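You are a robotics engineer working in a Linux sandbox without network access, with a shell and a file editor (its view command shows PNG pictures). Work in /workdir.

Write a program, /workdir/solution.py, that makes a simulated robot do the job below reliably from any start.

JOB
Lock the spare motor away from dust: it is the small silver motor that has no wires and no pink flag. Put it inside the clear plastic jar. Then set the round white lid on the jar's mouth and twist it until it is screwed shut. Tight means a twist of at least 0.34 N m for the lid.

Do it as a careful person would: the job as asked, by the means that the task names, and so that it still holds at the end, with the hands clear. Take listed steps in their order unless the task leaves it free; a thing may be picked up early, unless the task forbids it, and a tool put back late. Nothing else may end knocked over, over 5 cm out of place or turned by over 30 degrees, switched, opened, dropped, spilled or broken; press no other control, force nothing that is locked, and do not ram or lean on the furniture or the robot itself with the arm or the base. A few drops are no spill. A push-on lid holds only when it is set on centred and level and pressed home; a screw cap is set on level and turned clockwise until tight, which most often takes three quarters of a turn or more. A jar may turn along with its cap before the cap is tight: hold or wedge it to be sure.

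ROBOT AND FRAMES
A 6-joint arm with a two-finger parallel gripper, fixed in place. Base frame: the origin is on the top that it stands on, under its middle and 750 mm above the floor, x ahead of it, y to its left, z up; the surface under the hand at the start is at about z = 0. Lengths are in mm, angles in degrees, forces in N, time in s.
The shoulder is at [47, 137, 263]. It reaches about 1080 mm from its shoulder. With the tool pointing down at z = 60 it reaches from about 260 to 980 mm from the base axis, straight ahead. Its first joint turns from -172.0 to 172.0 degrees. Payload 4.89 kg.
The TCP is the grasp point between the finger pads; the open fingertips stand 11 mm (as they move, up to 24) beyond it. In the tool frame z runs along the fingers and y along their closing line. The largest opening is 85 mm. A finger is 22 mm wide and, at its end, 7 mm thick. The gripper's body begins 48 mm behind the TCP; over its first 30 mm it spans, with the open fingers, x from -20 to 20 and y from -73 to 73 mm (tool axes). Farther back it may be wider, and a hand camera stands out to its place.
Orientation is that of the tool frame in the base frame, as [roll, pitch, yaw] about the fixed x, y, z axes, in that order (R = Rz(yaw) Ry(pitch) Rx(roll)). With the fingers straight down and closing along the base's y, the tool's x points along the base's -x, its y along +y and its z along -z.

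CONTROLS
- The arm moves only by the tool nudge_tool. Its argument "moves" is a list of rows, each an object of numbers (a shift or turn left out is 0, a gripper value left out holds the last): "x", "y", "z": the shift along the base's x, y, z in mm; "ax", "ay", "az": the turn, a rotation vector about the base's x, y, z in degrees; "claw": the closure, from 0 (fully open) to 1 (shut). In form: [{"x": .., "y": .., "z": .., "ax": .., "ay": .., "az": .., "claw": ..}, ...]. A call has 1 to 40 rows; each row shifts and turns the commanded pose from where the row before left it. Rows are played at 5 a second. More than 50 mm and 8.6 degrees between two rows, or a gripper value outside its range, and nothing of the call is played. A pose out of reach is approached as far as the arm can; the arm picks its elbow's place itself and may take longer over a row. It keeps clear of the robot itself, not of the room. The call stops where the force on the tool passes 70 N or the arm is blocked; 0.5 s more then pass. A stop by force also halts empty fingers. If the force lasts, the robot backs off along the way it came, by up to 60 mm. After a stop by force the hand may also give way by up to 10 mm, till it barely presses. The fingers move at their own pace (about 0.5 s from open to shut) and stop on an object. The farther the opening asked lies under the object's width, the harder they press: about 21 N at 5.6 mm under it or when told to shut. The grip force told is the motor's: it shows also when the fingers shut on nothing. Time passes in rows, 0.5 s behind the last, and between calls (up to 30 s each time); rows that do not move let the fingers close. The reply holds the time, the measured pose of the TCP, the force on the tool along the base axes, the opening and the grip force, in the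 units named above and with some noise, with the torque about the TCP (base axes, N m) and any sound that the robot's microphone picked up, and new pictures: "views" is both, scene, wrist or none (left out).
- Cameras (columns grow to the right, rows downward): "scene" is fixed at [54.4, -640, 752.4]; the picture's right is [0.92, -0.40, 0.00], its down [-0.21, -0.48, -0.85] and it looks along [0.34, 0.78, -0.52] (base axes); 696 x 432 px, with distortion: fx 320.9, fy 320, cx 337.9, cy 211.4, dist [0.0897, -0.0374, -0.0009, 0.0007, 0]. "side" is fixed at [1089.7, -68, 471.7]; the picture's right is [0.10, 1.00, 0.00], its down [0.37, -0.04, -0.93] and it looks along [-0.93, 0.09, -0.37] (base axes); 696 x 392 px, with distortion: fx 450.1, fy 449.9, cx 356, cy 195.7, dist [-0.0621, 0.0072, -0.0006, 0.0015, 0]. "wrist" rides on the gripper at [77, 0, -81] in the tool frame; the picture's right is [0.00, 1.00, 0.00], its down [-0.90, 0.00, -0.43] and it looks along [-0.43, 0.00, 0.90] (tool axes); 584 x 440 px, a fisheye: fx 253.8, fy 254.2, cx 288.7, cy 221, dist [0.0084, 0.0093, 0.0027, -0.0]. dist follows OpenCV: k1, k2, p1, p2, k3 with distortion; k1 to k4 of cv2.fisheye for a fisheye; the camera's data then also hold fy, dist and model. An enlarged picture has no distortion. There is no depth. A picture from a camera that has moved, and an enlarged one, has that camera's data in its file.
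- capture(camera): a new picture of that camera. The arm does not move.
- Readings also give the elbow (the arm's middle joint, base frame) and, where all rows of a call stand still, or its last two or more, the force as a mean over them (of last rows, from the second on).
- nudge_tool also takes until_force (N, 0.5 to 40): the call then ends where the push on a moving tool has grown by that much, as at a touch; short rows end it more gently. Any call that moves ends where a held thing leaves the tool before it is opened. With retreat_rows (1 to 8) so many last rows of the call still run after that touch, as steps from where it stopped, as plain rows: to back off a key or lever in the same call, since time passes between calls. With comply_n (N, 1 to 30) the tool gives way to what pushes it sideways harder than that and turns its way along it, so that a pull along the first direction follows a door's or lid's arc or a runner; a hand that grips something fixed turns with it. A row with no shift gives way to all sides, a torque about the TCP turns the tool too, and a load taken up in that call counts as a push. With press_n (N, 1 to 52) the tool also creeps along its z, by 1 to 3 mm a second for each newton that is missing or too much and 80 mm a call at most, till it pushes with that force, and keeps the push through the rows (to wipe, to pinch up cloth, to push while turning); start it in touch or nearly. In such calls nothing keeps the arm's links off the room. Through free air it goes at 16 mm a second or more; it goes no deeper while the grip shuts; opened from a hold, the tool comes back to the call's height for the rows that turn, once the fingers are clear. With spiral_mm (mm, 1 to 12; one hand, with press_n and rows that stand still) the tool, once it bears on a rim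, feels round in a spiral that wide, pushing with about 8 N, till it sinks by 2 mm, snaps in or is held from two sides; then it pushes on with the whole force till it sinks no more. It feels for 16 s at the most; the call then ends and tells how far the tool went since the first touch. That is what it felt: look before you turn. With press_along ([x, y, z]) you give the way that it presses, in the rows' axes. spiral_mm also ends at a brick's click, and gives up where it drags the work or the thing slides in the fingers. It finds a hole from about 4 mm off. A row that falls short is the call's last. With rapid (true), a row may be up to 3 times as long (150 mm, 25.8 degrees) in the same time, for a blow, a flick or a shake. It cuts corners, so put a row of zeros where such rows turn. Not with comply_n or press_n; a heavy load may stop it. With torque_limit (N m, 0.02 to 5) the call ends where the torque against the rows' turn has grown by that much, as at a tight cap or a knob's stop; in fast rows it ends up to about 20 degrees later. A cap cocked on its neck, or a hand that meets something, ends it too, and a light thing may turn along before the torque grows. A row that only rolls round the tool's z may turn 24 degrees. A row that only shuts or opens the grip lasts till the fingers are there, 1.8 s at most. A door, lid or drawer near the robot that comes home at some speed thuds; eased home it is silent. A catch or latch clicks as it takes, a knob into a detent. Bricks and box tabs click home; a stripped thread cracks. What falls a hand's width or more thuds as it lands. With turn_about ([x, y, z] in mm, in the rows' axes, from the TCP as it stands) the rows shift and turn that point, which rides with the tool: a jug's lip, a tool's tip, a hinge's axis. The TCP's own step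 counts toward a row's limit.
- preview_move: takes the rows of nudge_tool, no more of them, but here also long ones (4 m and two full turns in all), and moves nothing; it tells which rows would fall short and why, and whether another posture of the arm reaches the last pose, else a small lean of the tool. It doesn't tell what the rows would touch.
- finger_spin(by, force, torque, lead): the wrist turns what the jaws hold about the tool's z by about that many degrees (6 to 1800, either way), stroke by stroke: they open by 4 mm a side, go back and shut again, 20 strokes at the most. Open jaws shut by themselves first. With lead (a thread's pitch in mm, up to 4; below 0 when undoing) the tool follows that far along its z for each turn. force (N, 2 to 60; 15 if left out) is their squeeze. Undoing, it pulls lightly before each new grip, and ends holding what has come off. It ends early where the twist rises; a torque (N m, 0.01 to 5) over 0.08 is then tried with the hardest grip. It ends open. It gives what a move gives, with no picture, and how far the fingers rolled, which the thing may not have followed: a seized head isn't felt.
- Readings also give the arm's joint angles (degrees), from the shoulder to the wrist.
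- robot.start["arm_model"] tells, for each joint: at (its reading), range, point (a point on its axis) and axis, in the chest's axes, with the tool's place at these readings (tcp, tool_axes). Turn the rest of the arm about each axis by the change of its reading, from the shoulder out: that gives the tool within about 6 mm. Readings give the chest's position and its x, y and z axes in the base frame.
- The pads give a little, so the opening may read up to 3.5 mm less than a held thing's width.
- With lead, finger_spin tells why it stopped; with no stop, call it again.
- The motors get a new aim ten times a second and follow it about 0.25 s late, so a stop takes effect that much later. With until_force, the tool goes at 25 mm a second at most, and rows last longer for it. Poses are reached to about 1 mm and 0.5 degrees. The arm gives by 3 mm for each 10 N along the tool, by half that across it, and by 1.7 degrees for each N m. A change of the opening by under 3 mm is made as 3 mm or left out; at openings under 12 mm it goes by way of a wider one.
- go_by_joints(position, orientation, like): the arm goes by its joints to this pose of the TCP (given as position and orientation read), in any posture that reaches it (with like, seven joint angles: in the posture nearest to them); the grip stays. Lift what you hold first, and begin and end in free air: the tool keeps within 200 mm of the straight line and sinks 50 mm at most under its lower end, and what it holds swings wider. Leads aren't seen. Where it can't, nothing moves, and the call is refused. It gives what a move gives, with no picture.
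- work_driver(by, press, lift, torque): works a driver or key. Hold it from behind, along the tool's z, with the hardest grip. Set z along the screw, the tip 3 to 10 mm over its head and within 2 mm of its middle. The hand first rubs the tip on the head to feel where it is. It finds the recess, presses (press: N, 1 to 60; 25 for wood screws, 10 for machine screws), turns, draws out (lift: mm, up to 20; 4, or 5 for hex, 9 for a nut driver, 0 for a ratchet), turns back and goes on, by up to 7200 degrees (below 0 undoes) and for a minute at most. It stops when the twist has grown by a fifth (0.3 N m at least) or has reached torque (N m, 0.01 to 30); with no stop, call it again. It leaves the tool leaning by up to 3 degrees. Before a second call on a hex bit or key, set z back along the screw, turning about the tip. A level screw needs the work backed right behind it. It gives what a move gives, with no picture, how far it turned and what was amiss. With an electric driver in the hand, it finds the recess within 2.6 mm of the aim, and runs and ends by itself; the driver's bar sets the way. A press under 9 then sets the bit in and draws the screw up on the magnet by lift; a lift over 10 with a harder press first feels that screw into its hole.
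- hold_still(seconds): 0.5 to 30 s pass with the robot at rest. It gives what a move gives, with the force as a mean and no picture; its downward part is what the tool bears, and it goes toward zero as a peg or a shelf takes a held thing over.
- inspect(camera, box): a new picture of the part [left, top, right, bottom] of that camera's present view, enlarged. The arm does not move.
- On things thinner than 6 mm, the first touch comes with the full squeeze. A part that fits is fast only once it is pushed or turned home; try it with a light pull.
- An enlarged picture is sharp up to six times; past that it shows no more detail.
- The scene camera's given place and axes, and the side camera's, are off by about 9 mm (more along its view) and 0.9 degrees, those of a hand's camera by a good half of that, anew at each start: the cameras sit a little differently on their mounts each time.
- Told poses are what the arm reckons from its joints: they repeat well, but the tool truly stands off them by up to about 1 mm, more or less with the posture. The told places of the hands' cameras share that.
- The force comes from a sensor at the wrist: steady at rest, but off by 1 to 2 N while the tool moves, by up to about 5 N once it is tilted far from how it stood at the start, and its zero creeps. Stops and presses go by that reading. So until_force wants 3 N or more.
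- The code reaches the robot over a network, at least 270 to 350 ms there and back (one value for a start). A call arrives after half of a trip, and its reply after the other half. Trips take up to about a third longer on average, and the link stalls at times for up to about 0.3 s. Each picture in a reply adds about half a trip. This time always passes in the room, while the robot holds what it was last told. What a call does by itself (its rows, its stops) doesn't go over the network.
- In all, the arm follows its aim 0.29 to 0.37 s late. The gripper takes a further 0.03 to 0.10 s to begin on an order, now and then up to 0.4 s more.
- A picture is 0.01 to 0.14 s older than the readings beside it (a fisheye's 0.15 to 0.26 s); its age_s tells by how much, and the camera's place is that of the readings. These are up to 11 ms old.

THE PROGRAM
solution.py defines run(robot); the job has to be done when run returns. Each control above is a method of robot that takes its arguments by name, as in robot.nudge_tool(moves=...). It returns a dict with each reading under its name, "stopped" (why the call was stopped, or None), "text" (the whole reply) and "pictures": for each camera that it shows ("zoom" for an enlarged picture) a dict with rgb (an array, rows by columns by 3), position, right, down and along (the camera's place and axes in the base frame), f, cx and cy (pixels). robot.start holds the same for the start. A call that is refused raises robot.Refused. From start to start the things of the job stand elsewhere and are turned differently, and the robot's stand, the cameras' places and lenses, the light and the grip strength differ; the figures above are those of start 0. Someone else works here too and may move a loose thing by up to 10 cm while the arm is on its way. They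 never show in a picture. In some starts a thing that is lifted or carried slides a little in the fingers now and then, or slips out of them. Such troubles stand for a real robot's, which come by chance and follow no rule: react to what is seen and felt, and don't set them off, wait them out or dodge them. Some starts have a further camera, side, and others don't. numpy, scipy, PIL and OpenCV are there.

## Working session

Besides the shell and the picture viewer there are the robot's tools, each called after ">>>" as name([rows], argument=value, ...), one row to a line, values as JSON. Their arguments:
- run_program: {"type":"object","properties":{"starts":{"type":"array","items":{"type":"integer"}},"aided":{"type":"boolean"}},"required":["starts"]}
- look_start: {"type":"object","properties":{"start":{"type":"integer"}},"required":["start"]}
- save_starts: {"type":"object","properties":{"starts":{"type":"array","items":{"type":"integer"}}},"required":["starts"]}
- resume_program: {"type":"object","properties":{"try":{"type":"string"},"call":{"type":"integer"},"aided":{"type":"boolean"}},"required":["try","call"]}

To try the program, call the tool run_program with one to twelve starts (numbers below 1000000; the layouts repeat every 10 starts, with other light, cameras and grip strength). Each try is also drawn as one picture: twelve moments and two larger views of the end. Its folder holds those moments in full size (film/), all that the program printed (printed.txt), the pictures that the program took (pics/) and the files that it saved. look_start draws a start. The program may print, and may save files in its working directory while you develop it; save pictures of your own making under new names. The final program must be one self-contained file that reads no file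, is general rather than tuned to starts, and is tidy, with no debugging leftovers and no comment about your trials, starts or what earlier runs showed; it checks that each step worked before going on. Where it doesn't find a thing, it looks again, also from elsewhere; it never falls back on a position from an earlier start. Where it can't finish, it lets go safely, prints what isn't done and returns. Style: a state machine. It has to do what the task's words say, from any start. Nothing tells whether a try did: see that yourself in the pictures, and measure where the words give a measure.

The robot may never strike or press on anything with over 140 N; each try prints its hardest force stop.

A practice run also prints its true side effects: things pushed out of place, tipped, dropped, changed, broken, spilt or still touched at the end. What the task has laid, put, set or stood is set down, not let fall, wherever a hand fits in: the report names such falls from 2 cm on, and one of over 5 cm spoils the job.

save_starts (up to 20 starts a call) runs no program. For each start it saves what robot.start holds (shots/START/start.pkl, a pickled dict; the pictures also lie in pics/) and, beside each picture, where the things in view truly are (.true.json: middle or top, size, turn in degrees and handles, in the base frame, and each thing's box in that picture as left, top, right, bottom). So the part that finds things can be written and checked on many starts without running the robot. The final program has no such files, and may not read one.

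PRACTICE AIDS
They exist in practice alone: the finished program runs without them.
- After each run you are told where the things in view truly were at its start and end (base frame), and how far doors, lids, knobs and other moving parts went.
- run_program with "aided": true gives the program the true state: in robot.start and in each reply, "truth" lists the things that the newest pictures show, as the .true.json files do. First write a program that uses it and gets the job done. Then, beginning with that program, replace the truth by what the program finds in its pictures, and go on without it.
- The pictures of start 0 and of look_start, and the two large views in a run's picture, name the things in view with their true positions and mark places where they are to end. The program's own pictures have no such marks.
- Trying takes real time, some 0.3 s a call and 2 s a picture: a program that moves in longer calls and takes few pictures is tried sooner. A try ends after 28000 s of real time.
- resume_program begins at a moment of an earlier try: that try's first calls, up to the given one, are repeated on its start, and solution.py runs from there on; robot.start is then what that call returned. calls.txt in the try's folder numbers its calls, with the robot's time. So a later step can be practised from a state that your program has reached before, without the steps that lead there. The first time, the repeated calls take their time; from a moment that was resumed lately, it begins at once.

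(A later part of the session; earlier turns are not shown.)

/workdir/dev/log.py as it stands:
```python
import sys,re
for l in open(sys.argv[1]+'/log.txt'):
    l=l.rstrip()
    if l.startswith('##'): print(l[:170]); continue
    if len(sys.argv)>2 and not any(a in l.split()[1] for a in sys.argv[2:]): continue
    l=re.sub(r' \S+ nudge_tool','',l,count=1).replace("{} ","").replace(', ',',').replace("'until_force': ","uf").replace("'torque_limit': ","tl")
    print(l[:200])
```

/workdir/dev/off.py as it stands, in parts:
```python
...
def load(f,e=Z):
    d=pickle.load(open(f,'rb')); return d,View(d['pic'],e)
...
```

>>> run_program(starts=[4,6,7,8], aided=true)

```text
start 4: the program ran to its end; ended at 227 s after 125 calls; force stops 0; side effects: none; picture: runs/022_start4/film.png
truly, at the start (base frame, mm): spare motor middle [409.0, 59.0, 8.0], turned -59.0 degrees; parts jar middle [287.0, -205.0, 49.0], turned -3.0 degrees
truly, at the end (base frame, mm): spare motor middle [287.0, -204.0, 12.0], turned -172.0 degrees; parts jar middle [286.0, -206.0, 49.0], turned -27.0 degrees; lid middle [286.0, -206.0, 94.0], turned 44.0 degrees; left pad outer key middle [554.0, -16.0, 25.0], slid to -0.0 (shut 0.0, open 2.0); left pad reverse key middle [569.0, -29.0, 25.0], slid to -0.0 (shut 0.0, open 2.0); left pad forward key middle [567.0, -2.0, 25.0], slid to -0.0 (shut 0.0, open 2.0); left pad inner key middle [582.0, -15.0, 25.0], slid to -0.0 (shut 0.0, open 2.0); lithium cell middle [603.0, -40.0, 9.0], turned 6.0 degrees; remote control lid middle [600.0, -20.0, 20.0], turned to -0.0 degrees (shut 0.0, open 125.0); remote control middle [601.0, -18.0, 10.0], turned 6.0 degrees
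truly, parts that move: left pad outer key slides from 0 (shut) to 2 (open) mm: -0 at the start, -0 to -0 on the way, -0 at the end; left pad reverse key slides from 0 (shut) to 2 (open) mm: -0 at the start, -0 to -0 on the way, -0 at the end; left pad forward key slides from 0 (shut) to 2 (open) mm: -0 at the start, -0 to -0 on the way, -0 at the end; left pad inner key slides from 0 (shut) to 2 (open) mm: -0 at the start, -0 to -0 on the way, -0 at the end; remote control lid turns from 0 (shut) to 125 (open) degrees: -0 at the start, -0 to -0 on the way, -0 at the end; right pad inner key slides from 0 (shut) to 2 (open) mm: -0 at the start, -0 to -0 on the way, -0 at the end; right pad reverse key slides from 0 (shut) to 2 (open) mm: -0 at the start, -0 to -0 on the way, -0 at the end; right pad forward key slides from 0 (shut) to 2 (open) mm: -0 at the start, -0 to -0 on the way, -0 at the end
done

start 6: the program ran to its end; ended at 230 s after 126 calls; force stops 0; side effects: none; picture: runs/022_start6/film.png
truly, at the start (base frame, mm): spare motor middle [419.0, -58.0, 8.0], turned 84.0 degrees; parts jar middle [256.0, -213.0, 49.0], turned 57.0 degrees
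truly, at the end (base frame, mm): spare motor middle [256.0, -215.0, 12.0], turned -9.0 degrees; parts jar middle [254.0, -213.0, 49.0], turned 21.0 degrees; lid middle [254.0, -213.0, 94.0], turned 28.0 degrees; left pad reverse key middle [469.0, -29.0, 25.0], slid to -0.0 (shut 0.0, open 2.0); left pad outer key middle [454.0, -16.0, 25.0], slid to -0.0 (shut 0.0, open 2.0); left pad inner key middle [482.0, -15.0, 25.0], slid to -0.0 (shut 0.0, open 2.0); left pad forward key middle [467.0, -2.0, 25.0], slid to -0.0 (shut 0.0, open 2.0); lithium cell middle [503.0, -40.0, 9.0], turned 6.0 degrees; remote control lid middle [500.0, -20.0, 20.0], turned to -0.0 degrees (shut 0.0, open 125.0); remote control middle [501.0, -18.0, 10.0], turned 6.0 degrees; right pad reverse key middle [535.0, -22.0, 25.0], slid to -0.0 (shut 0.0, open 2.0); right pad inner key middle [522.0, -9.0, 25.0], slid to -0.0 (shut 0.0, open 2.0); right pad outer key middle [547.0, -7.0, 25.0], slid to -0.0 (shut 0.0, open 2.0); right pad forward key middle [533.0, 6.0, 25.0], slid to -0.0 (shut 0.0, open 2.0)
truly, parts that move: left pad reverse key slides from 0 (shut) to 2 (open) mm: -0 at the start, -0 to -0 on the way, -0 at the end; left pad inner key slides from 0 (shut) to 2 (open) mm: -0 at the start, -0 to -0 on the way, -0 at the end; left pad outer key slides from 0 (shut) to 2 (open) mm: -0 at the start, -0 to -0 on the way, -0 at the end; left pad forward key slides from 0 (shut) to 2 (open) mm: -0 at the start, -0 to -0 on the way, -0 at the end; right pad inner key slides from 0 (shut) to 2 (open) mm: -0 at the start, -0 to -0 on the way, -0 at the end; right pad reverse key slides from 0 (shut) to 2 (open) mm: -0 at the start, -0 to -0 on the way, -0 at the end; remote control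 lid turns from 0 (shut) to 125 (open) degrees: -0 at the start, -0 to -0 on the way, -0 at the end; right pad forward key slides from 0 (shut) to 2 (open) mm: -0 at the start, -0 to -0 on the way, -0 at the end
done

start 7: the program ran to its end; ended at 210 s after 115 calls; force stops 0; side effects: none; picture: runs/022_start7/film.png
truly, at the start (base frame, mm): spare motor middle [375.0, -50.0, 8.0], turned -137.0 degrees; parts jar middle [364.0, -214.0, 49.0], turned -103.0 degrees; wall lamp switch middle [470.0, 416.0, 559.0], turned to 12.0 degrees (shut -12.0, open 12.0); tape roll middle [480.0, 158.0, 5.0], turned 0.0 degrees; bottle cap middle [341.0, 171.0, 10.0], turned 90.0 degrees; bottle cap middle [341.0, 130.0, 10.0], turned 30.0 degrees; left pad forward key middle [567.0, -2.0, 25.0], slid to -0.0 (shut 0.0, open 2.0); far small motor middle [604.0, 75.0, 8.0], turned -176.0 degrees; left pad outer key middle [554.0, -16.0, 25.0], slid to -0.0 (shut 0.0, open 2.0); blue and red wire middle [624.0, 96.0, 3.0]; green and black wire middle [623.0, 94.0, 4.0]; parts tray middle [315.0, 150.0, 11.0], turned -4.0 degrees; green and black wire middle [637.0, 130.0, 3.0]; far gear motor middle [622.0, 86.0, 5.0], turned 176.0 degrees; blue and red wire middle [638.0, 129.0, 3.0]; left pad inner key middle [582.0, -15.0, 25.0], slid to -0.0 (shut 0.0, open 2.0)
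truly, at the end (base frame, mm): spare motor middle [356.0, -215.0, 12.0], turned -174.0 degrees; parts jar middle [364.0, -214.0, 49.0], turned -130.0 degrees; lid middle [364.0, -214.0, 94.0], turned 50.0 degrees; left pad reverse key middle [569.0, -29.0, 25.0], slid to -0.0 (shut 0.0, open 2.0); left pad outer key middle [554.0, -16.0, 25.0], slid to -0.0 (shut 0.0, open 2.0); left pad inner key middle [582.0, -15.0, 25.0], slid to -0.0 (shut 0.0, open 2.0); left pad forward key middle [567.0, -2.0, 25.0], slid to -0.0 (shut 0.0, open 2.0); lithium cell middle [603.0, -40.0, 9.0], turned 6.0 degrees; remote control lid middle [600.0, -20.0, 20.0], turned to -0.0 degrees (shut 0.0, open 125.0); remote control middle [601.0, -18.0, 10.0], turned 6.0 degrees; right pad reverse key middle [635.0, -22.0, 25.0], slid to -0.0 (shut 0.0, open 2.0); right pad inner key middle [622.0, -9.0, 25.0], slid to -0.0 (shut 0.0, open 2.0); right pad outer key middle [647.0, -7.0, 25.0], slid to -0.0 (shut 0.0, open 2.0); right pad forward key middle [633.0, 6.0, 25.0], slid to -0.0 (shut 0.0, open 2.0)
truly, parts that move: wall lamp switch turns from -12 (shut) to 12 (open) degrees: 12 at the start, 12 to 12 on the way, 12 at the end; left pad forward key slides from 0 (shut) to 2 (open) mm: -0 at the start, -0 to -0 on the way, -0 at the end; left pad outer key slides from 0 (shut) to 2 (open) mm: -0 at the start, -0 to -0 on the way, -0 at the end; left pad inner key slides from 0 (shut) to 2 (open) mm: -0 at the start, -0 to -0 on the way, -0 at the end; left pad reverse key slides from 0 (shut) to 2 (open) mm: -0 at the start, -0 to -0 on the way, -0 at the end; remote control lid turns from 0 (shut) to 125 (open) degrees: -0 at the start, -0 to -0 on the way, -0 at the end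; right pad inner key slides from 0 (shut) to 2 (open) mm: -0 at the start, -0 to -0 on the way, -0 at the end; right pad reverse key slides from 0 (shut) to 2 (open) mm: -0 at the start, -0 to -0 on the way, -0 at the end
done

start 8: the program ran to its end; ended at 197 s after 112 calls; force stops 0; side effects: none; picture: runs/022_start8/film.png
truly, at the start (base frame, mm): spare motor middle [536.0, -90.0, 8.0], turned 168.0 degrees; parts jar middle [425.0, -214.0, 49.0], turned -95.0 degrees; wall lamp switch middle [420.0, 416.0, 559.0], turned to 12.0 degrees (shut -12.0, open 12.0); tape roll middle [430.0, 181.0, 5.0], turned 0.0 degrees; left pad forward key middle [517.0, -2.0, 25.0], slid to -0.0 (shut 0.0, open 2.0); left pad outer key middle [504.0, -16.0, 25.0], slid to -0.0 (shut 0.0, open 2.0); left pad inner key middle [532.0, -15.0, 25.0], slid to -0.0 (shut 0.0, open 2.0); bottle cap middle [291.0, 130.0, 10.0], turned 30.0 degrees; far small motor middle [554.0, 75.0, 8.0], turned -176.0 degrees; left pad reverse key middle [519.0, -29.0, 25.0], slid to -0.0 (shut 0.0, open 2.0); bottle cap middle [291.0, 171.0, 10.0], turned 90.0 degrees; far gear motor middle [572.0, 86.0, 5.0], turned 176.0 degrees; green and black wire middle [573.0, 94.0, 4.0]; blue and red wire middle [574.0, 96.0, 3.0]; right pad forward key middle [583.0, 6.0, 25.0], slid to -0.0 (shut 0.0, open 2.0); right pad inner key middle [572.0, -9.0, 25.0], slid to -0.0 (shut 0.0, open 2.0)
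truly, at the end (base frame, mm): spare motor middle [425.0, -214.0, 12.0], turned -153.0 degrees; parts jar middle [425.0, -215.0, 49.0], turned -115.0 degrees; lid middle [425.0, -215.0, 94.0], turned 64.0 degrees; left pad reverse key middle [519.0, -29.0, 25.0], slid to -0.0 (shut 0.0, open 2.0); left pad outer key middle [504.0, -16.0, 25.0], slid to -0.0 (shut 0.0, open 2.0); lithium cell middle [553.0, -40.0, 9.0], turned 6.0 degrees; left pad inner key middle [532.0, -15.0, 25.0], slid to -0.0 (shut 0.0, open 2.0); remote control lid middle [550.0, -20.0, 20.0], turned to -0.0 degrees (shut 0.0, open 125.0); right pad reverse key middle [585.0, -22.0, 25.0], slid to -0.0 (shut 0.0, open 2.0); left pad forward key middle [517.0, -2.0, 25.0], slid to -0.0 (shut 0.0, open 2.0); right pad inner key middle [572.0, -9.0, 25.0], slid to -0.0 (shut 0.0, open 2.0); remote control middle [551.0, -18.0, 10.0], turned 6.0 degrees; right pad outer key middle [597.0, -7.0, 25.0], slid to -0.0 (shut 0.0, open 2.0); right pad forward key middle [583.0, 6.0, 25.0], slid to -0.0 (shut 0.0, open 2.0); near small motor flag middle [617.0, 26.0, 8.0], turned to -0.0 degrees (shut 0.0, open 360.0); near small motor middle [617.0, 31.0, 8.0], turned -172.0 degrees
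truly, parts that move: wall lamp switch turns from -12 (shut) to 12 (open) degrees: 12 at the start, 12 to 12 on the way, 12 at the end; left pad forward key slides from 0 (shut) to 2 (open) mm: -0 at the start, -0 to -0 on the way, -0 at the end; left pad outer key slides from 0 (shut) to 2 (open) mm: -0 at the start, -0 to -0 on the way, -0 at the end; left pad inner key slides from 0 (shut) to 2 (open) mm: -0 at the start, -0 to -0 on the way, -0 at the end; left pad reverse key slides from 0 (shut) to 2 (open) mm: -0 at the start, -0 to -0 on the way, -0 at the end; right pad forward key slides from 0 (shut) to 2 (open) mm: -0 at the start, -0 to -0 on the way, -0 at the end; right pad inner key slides from 0 (shut) to 2 (open) mm: -0 at the start, -0 to -0 on the way, -0 at the end; remote control lid turns from 0 (shut) to 125 (open) degrees: -0 at the start, -0 to -0 on the way, -0 at the end
done
```

```bash
cd /workdir; cat > dev/sum.py <<'E'
import sys,glob,re,pickle,os
for d in sorted(glob.glob(f'runs/{sys.argv[1]}_start*'),key=lambda s:int(s.split('start')[1])):
    out=[]
    for l in open(d+'/log.txt'):
        l=l.rstrip()
        if l.startswith('## state:'): out.append(''.join(w[:3] for w in l.split()[2:]))
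        elif l.startswith('##'):
            if 'FINAL' in l: continue
            l=re.sub(r'stopped in row \d+: the (\w+).*',r'\1',l[3:]); l=re.sub(r'(\d\.\d\d)\d+',r'\1',l); l=re.sub(r' +',' ',l); out.append('['+l[:110]+']')
        elif 'stopped' in l and 'asked' not in l or '|' in l: out.append('<'+l.split()[0]+' '+re.sub(r'.*?stopped in row \d+: ','',l[l.find('j6')+9:])[:40]+'>')
    rel=[]
    for f in sorted(glob.glob(d+'/d*.pkl')):
        if any(k in f for k in ('run_down','tighten','check_lid')):
            T=pickle.load(open(f,'rb'))['truth']
            if 'lid' in T and 'parts jar' in T:
                k=(f.split('_',2)[-1][:3],(T['parts jar']['yaw']-T['lid']['yaw']))
                rel.append((k[0],k[1],T['parts jar']['yaw']))
    rr=[]
    for k,a,j in rel:
        t=f"{k}:{(a-rel[0][1]+10)%360-10:.0f}/{(j-rel[0][2]+180)%360-180:.0f}"
        if t not in rr: rr.append(t)
    print(d[5:],' '.join(out).replace('cal finthi picmot putmot chemot piclid setlid','..'),'|',' '.join(rr))
E
python dev/sum.py 022
```

```text
022_start4 cal finthi picmot picmot putmot chemot piclid setlid [held [ 1.3 -0. -4.7] 0.7] [lid touch True [-0.3 -0.4 -0.5]] rundow [turned 254 False] tig [tighten touch [0.2 0.4 0.2]] [proof True 0.4] chelid [done] | run:0/0 tig:245/-9 che:264/-24
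022_start6 cal finthi picmot putmot chemot piclid <66 topped in row 6: the held thing left the> putbac piclid setlid [held [ 1. -0.2 -5. ] 1.4] [lid touch True [ 0.3 -0.8 0.1]] rundow [turned 265 False] tig [tighten touch [ 0.3 0.9 -0.1]] [proof True 0.9] chelid [done] | run:0/0 tig:246/-18 che:263/-36
022_start7 .. [held [ 1. -1.2 -5.4] 0.7] [lid touch True [ 0.2 -0.4 -0.6]] rundow [turned 253 False] tig [tighten touch [ 0.4 -0.4 0. ]] [proof True 0.6] chelid [done] | run:0/0 tig:247/-6 che:263/-27
022_start8 .. [held [ 0.3 0.3 -4.6] 0.9] [lid touch True [ 0.5 0. -0.1]] rundow [turned 246 False] tig [tighten touch [0.2 0.8 1.3]] [proof True 0.6] chelid [done] | run:0/0 tig:245/-2 che:263/-20
```

```bash
cd /workdir; python dev/log.py runs/022_start6 pick_lid put_back | sed -n 7,45p | cut -c1-170; python - <<'E'
import pickle,glob
for f in sorted(glob.glob('runs/022_start6/d*_lid.pkl')):
    d=pickle.load(open(f,'rb')); print(f,d['truth']['lid'])
E
```

```text
56 2 t 91.1 p [290.5,-282.1,150.3] o [-179.9,0.5,116.2] F [-0.4,-0.2,-0.2] Tz 0.0 w 85.2 0.1 j6 -8.6
57 9 t 93.9 p [614.2,-253.6,150.0] o [180.0,-0.3,146.2] F [-0.2,-0.4,-0.1] Tz 0.01 w 85.2 0.2 j6 -3.5
58 2 t 95.3 p [613.6,-254.7,150.2] o [179.9,-0.2,145.6] F [-0.2,0.0,0.0] Tz 0.01 w 85.2 0.1 j6 -3.1
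60 3 t 97.5 p [549.7,-208.5,150.0] o [179.9,0.3,150.1] F [0.5,-0.4,0.1] Tz 0.01 w 85.2 0.1 j6 -7.8
61 20 {uf8} t 102.5 p [549.8,-208.5,54.2] o [179.9,0.2,150.1] F [-0.2,-0.1,0.5] Tz 0.02 w 85.2 0.1 j6 -7.8
62 1 t 103.8 p [549.8,-208.5,54.2] o [179.9,0.2,150.1] F [0.0,0.0,0.3] Tz 0.01 w 85.2 0.1 j6 -7.8
64 9 {uf4.0} t 107.2 p [549.8,-209.6,19.0] o [179.9,0.2,150.1] F [-0.1,-0.1,0.2] Tz 0.02 w 85.2 0.0 j6 -7.9
65 2 t 109.5 p [550.0,-209.8,19.3] o [-179.9,0.2,150.1] F [-0.3,-0.4,-0.1] Tz 0.02 w 67.2 33.7 j6 -7.8
66 6 t 111.4 p [549.7,-209.7,147.7] o [-179.9,0.2,150.1] F [-0.1,0.3,-0.3] Tz -0.01 w 0.0 27.2 j6 -7.8 stopped in row 6: the held thing left the tool; the commanded pose 
## state: put back
67 2 t 113.2 p [549.9,-209.7,147.8] o [-179.9,0.2,150.1] F [-0.1,0.0,-0.5] Tz 0.0 w 16.0 0.0 j6 -7.8
## state: pick lid
68 2 t 114.9 p [549.9,-209.7,147.7] o [-179.9,0.2,150.1] F [-0.2,0.1,-0.5] Tz -0.01 w 85.2 0.0 j6 -7.8
69 3 t 116.5 p [613.8,-252.0,150.2] o [-179.8,0.1,146.2] F [0.2,-0.1,-0.1] Tz 0.01 w 85.2 0.1 j6 -3.3
70 2 t 118.0 p [613.7,-252.0,150.1] o [179.6,0.2,145.7] F [-0.2,-0.2,-0.3] Tz 0.0 w 85.2 0.0 j6 -3.0
71 pick_lid TRUTH {'lid': ([567.0,-183.0,8.0],1.0,0)}
72 2 t 120.0 p [633.8,-223.0,150.0] o [-179.8,-0.4,148.8] F [-0.2,-0.5,-0.3] Tz 0.0 w 85.2 0.1 j6 -2.6
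73 2 t 121.3 p [633.6,-222.8,150.0] o [-179.9,0.1,149.3] F [-0.5,-0.3,-0.2] Tz 0.01 w 85.2 0.0 j6 -3.1
75 3 t 123.4 p [566.5,-182.8,149.9] o [-179.9,0.1,149.8] F [0.0,-0.3,0.1] Tz 0.01 w 85.2 0.1 j6 -4.0
76 19 {uf8} t 128.2 p [567.1,-183.3,54.8] o [-179.9,0.0,149.8] F [0.0,-0.1,0.2] Tz 0.02 w 85.2 0.0 j6 -4.0
77 1 t 129.4 p [567.1,-183.3,55.0] o [-179.9,0.0,149.8] F [0.0,-0.2,0.2] Tz 0.02 w 85.2 0.1 j6 -4.0
79 9 {uf4.0} t 132.8 p [567.6,-182.2,19.6] o [179.6,0.0,149.8] F [-0.2,-0.2,-0.1] Tz 0.01 w 85.2 0.1 j6 -4.1
80 2 t 134.4 p [567.5,-182.1,19.6] o [179.6,0.0,149.8] F [0.0,-0.1,0.1] Tz 0.0 w 67.5 33.6 j6 -4.1
81 6 t 136.6 p [566.8,-181.5,150.1] o [-179.9,0.1,149.8] F [-0.3,-0.1,-0.3] Tz 0.0 w 67.5 33.8 j6 -3.9
## state: set lid
## held [ 1.  -0.2 -5. ] 1.4
## lid touch True [ 0.3 -0.8  0.1]
## state: run down
## turned 265 False
## state: tighten
## tighten touch [ 0.3  0.9 -0.1]
## proof True 0.9
## state: check lid
## done
## FINAL [254.0, -213.0, 49.0] 21.0 [254.0, -213.0, 94.0] 28.0 0 [256.0, -215.0, 12.0]
runs/022_start6/d059_pick_lid.pkl {'name': 'lid', 'centre': [550.0, -210.0, 8.0], 'size': [68.0, 68.0, 15.0], 'yaw': 0.0, 'tilt': 0, 'foot_top_z': [0.0, 15.0]}
runs/022_start6/d063_pick_lid.pkl {'name': 'lid', 'centre': [550.0, -210.0, 8.0], 'size': [68.0, 68.0, 15.0], 'yaw': 0.0, 'tilt': 0, 'foot_top_z': [0.0, 15.0]}
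runs/022_start6/d071_pick_lid.pkl {'name': 'lid', 'centre': [567.0, -183.0, 8.0], 'size': [68.0, 68.0, 15.0], 'yaw': 1.0, 'tilt': 0, 'foot_top_z': [0.0, 15.0]}
runs/022_start6/d074_pick_lid.pkl {'name': 'lid', 'centre': [567.0, -183.0, 8.0], 'size': [68.0, 68.0, 15.0], 'yaw': 1.0, 'tilt': 0, 'foot_top_z': [0.0, 15.0]}
runs/022_start6/d078_pick_lid.pkl {'name': 'lid', 'centre': [567.0, -183.0, 8.0], 'size': [68.0, 68.0, 15.0], 'yaw': 1.0, 'tilt': 0, 'foot_top_z': [0.0, 15.0]}
runs/022_start6/d085_set_lid.pkl {'name': 'lid', 'centre': [273.0, -248.0, 123.0], 'size': [68.0, 68.0, 15.0], 'yaw': -33.0, 'tilt': 1, 'foot_top_z': [114.0, 131.0]}
runs/022_start6/d086_set_lid.pkl {'name': 'lid', 'centre': [273.0, -248.0, 123.0], 'size': [68.0, 68.0, 15.0], 'yaw': -33.0, 'tilt': 1, 'foot_top_z': [114.0, 131.0]}
runs/022_start6/d091_set_lid.pkl {'name': 'lid', 'centre': [256.0, -213.0, 98.0], 'size': [68.0, 68.0, 15.0], 'yaw': -33.0, 'tilt': 1, 'foot_top_z': [89.0, 106.0]}
runs/022_start6/d124_check_lid.pkl {'name': 'lid', 'centre': [254.0, -213.0, 94.0], 'size': [68.0, 68.0, 15.0], 'yaw': 28.0, 'tilt': 0, 'foot_top_z': [87.0, 102.0]}
```

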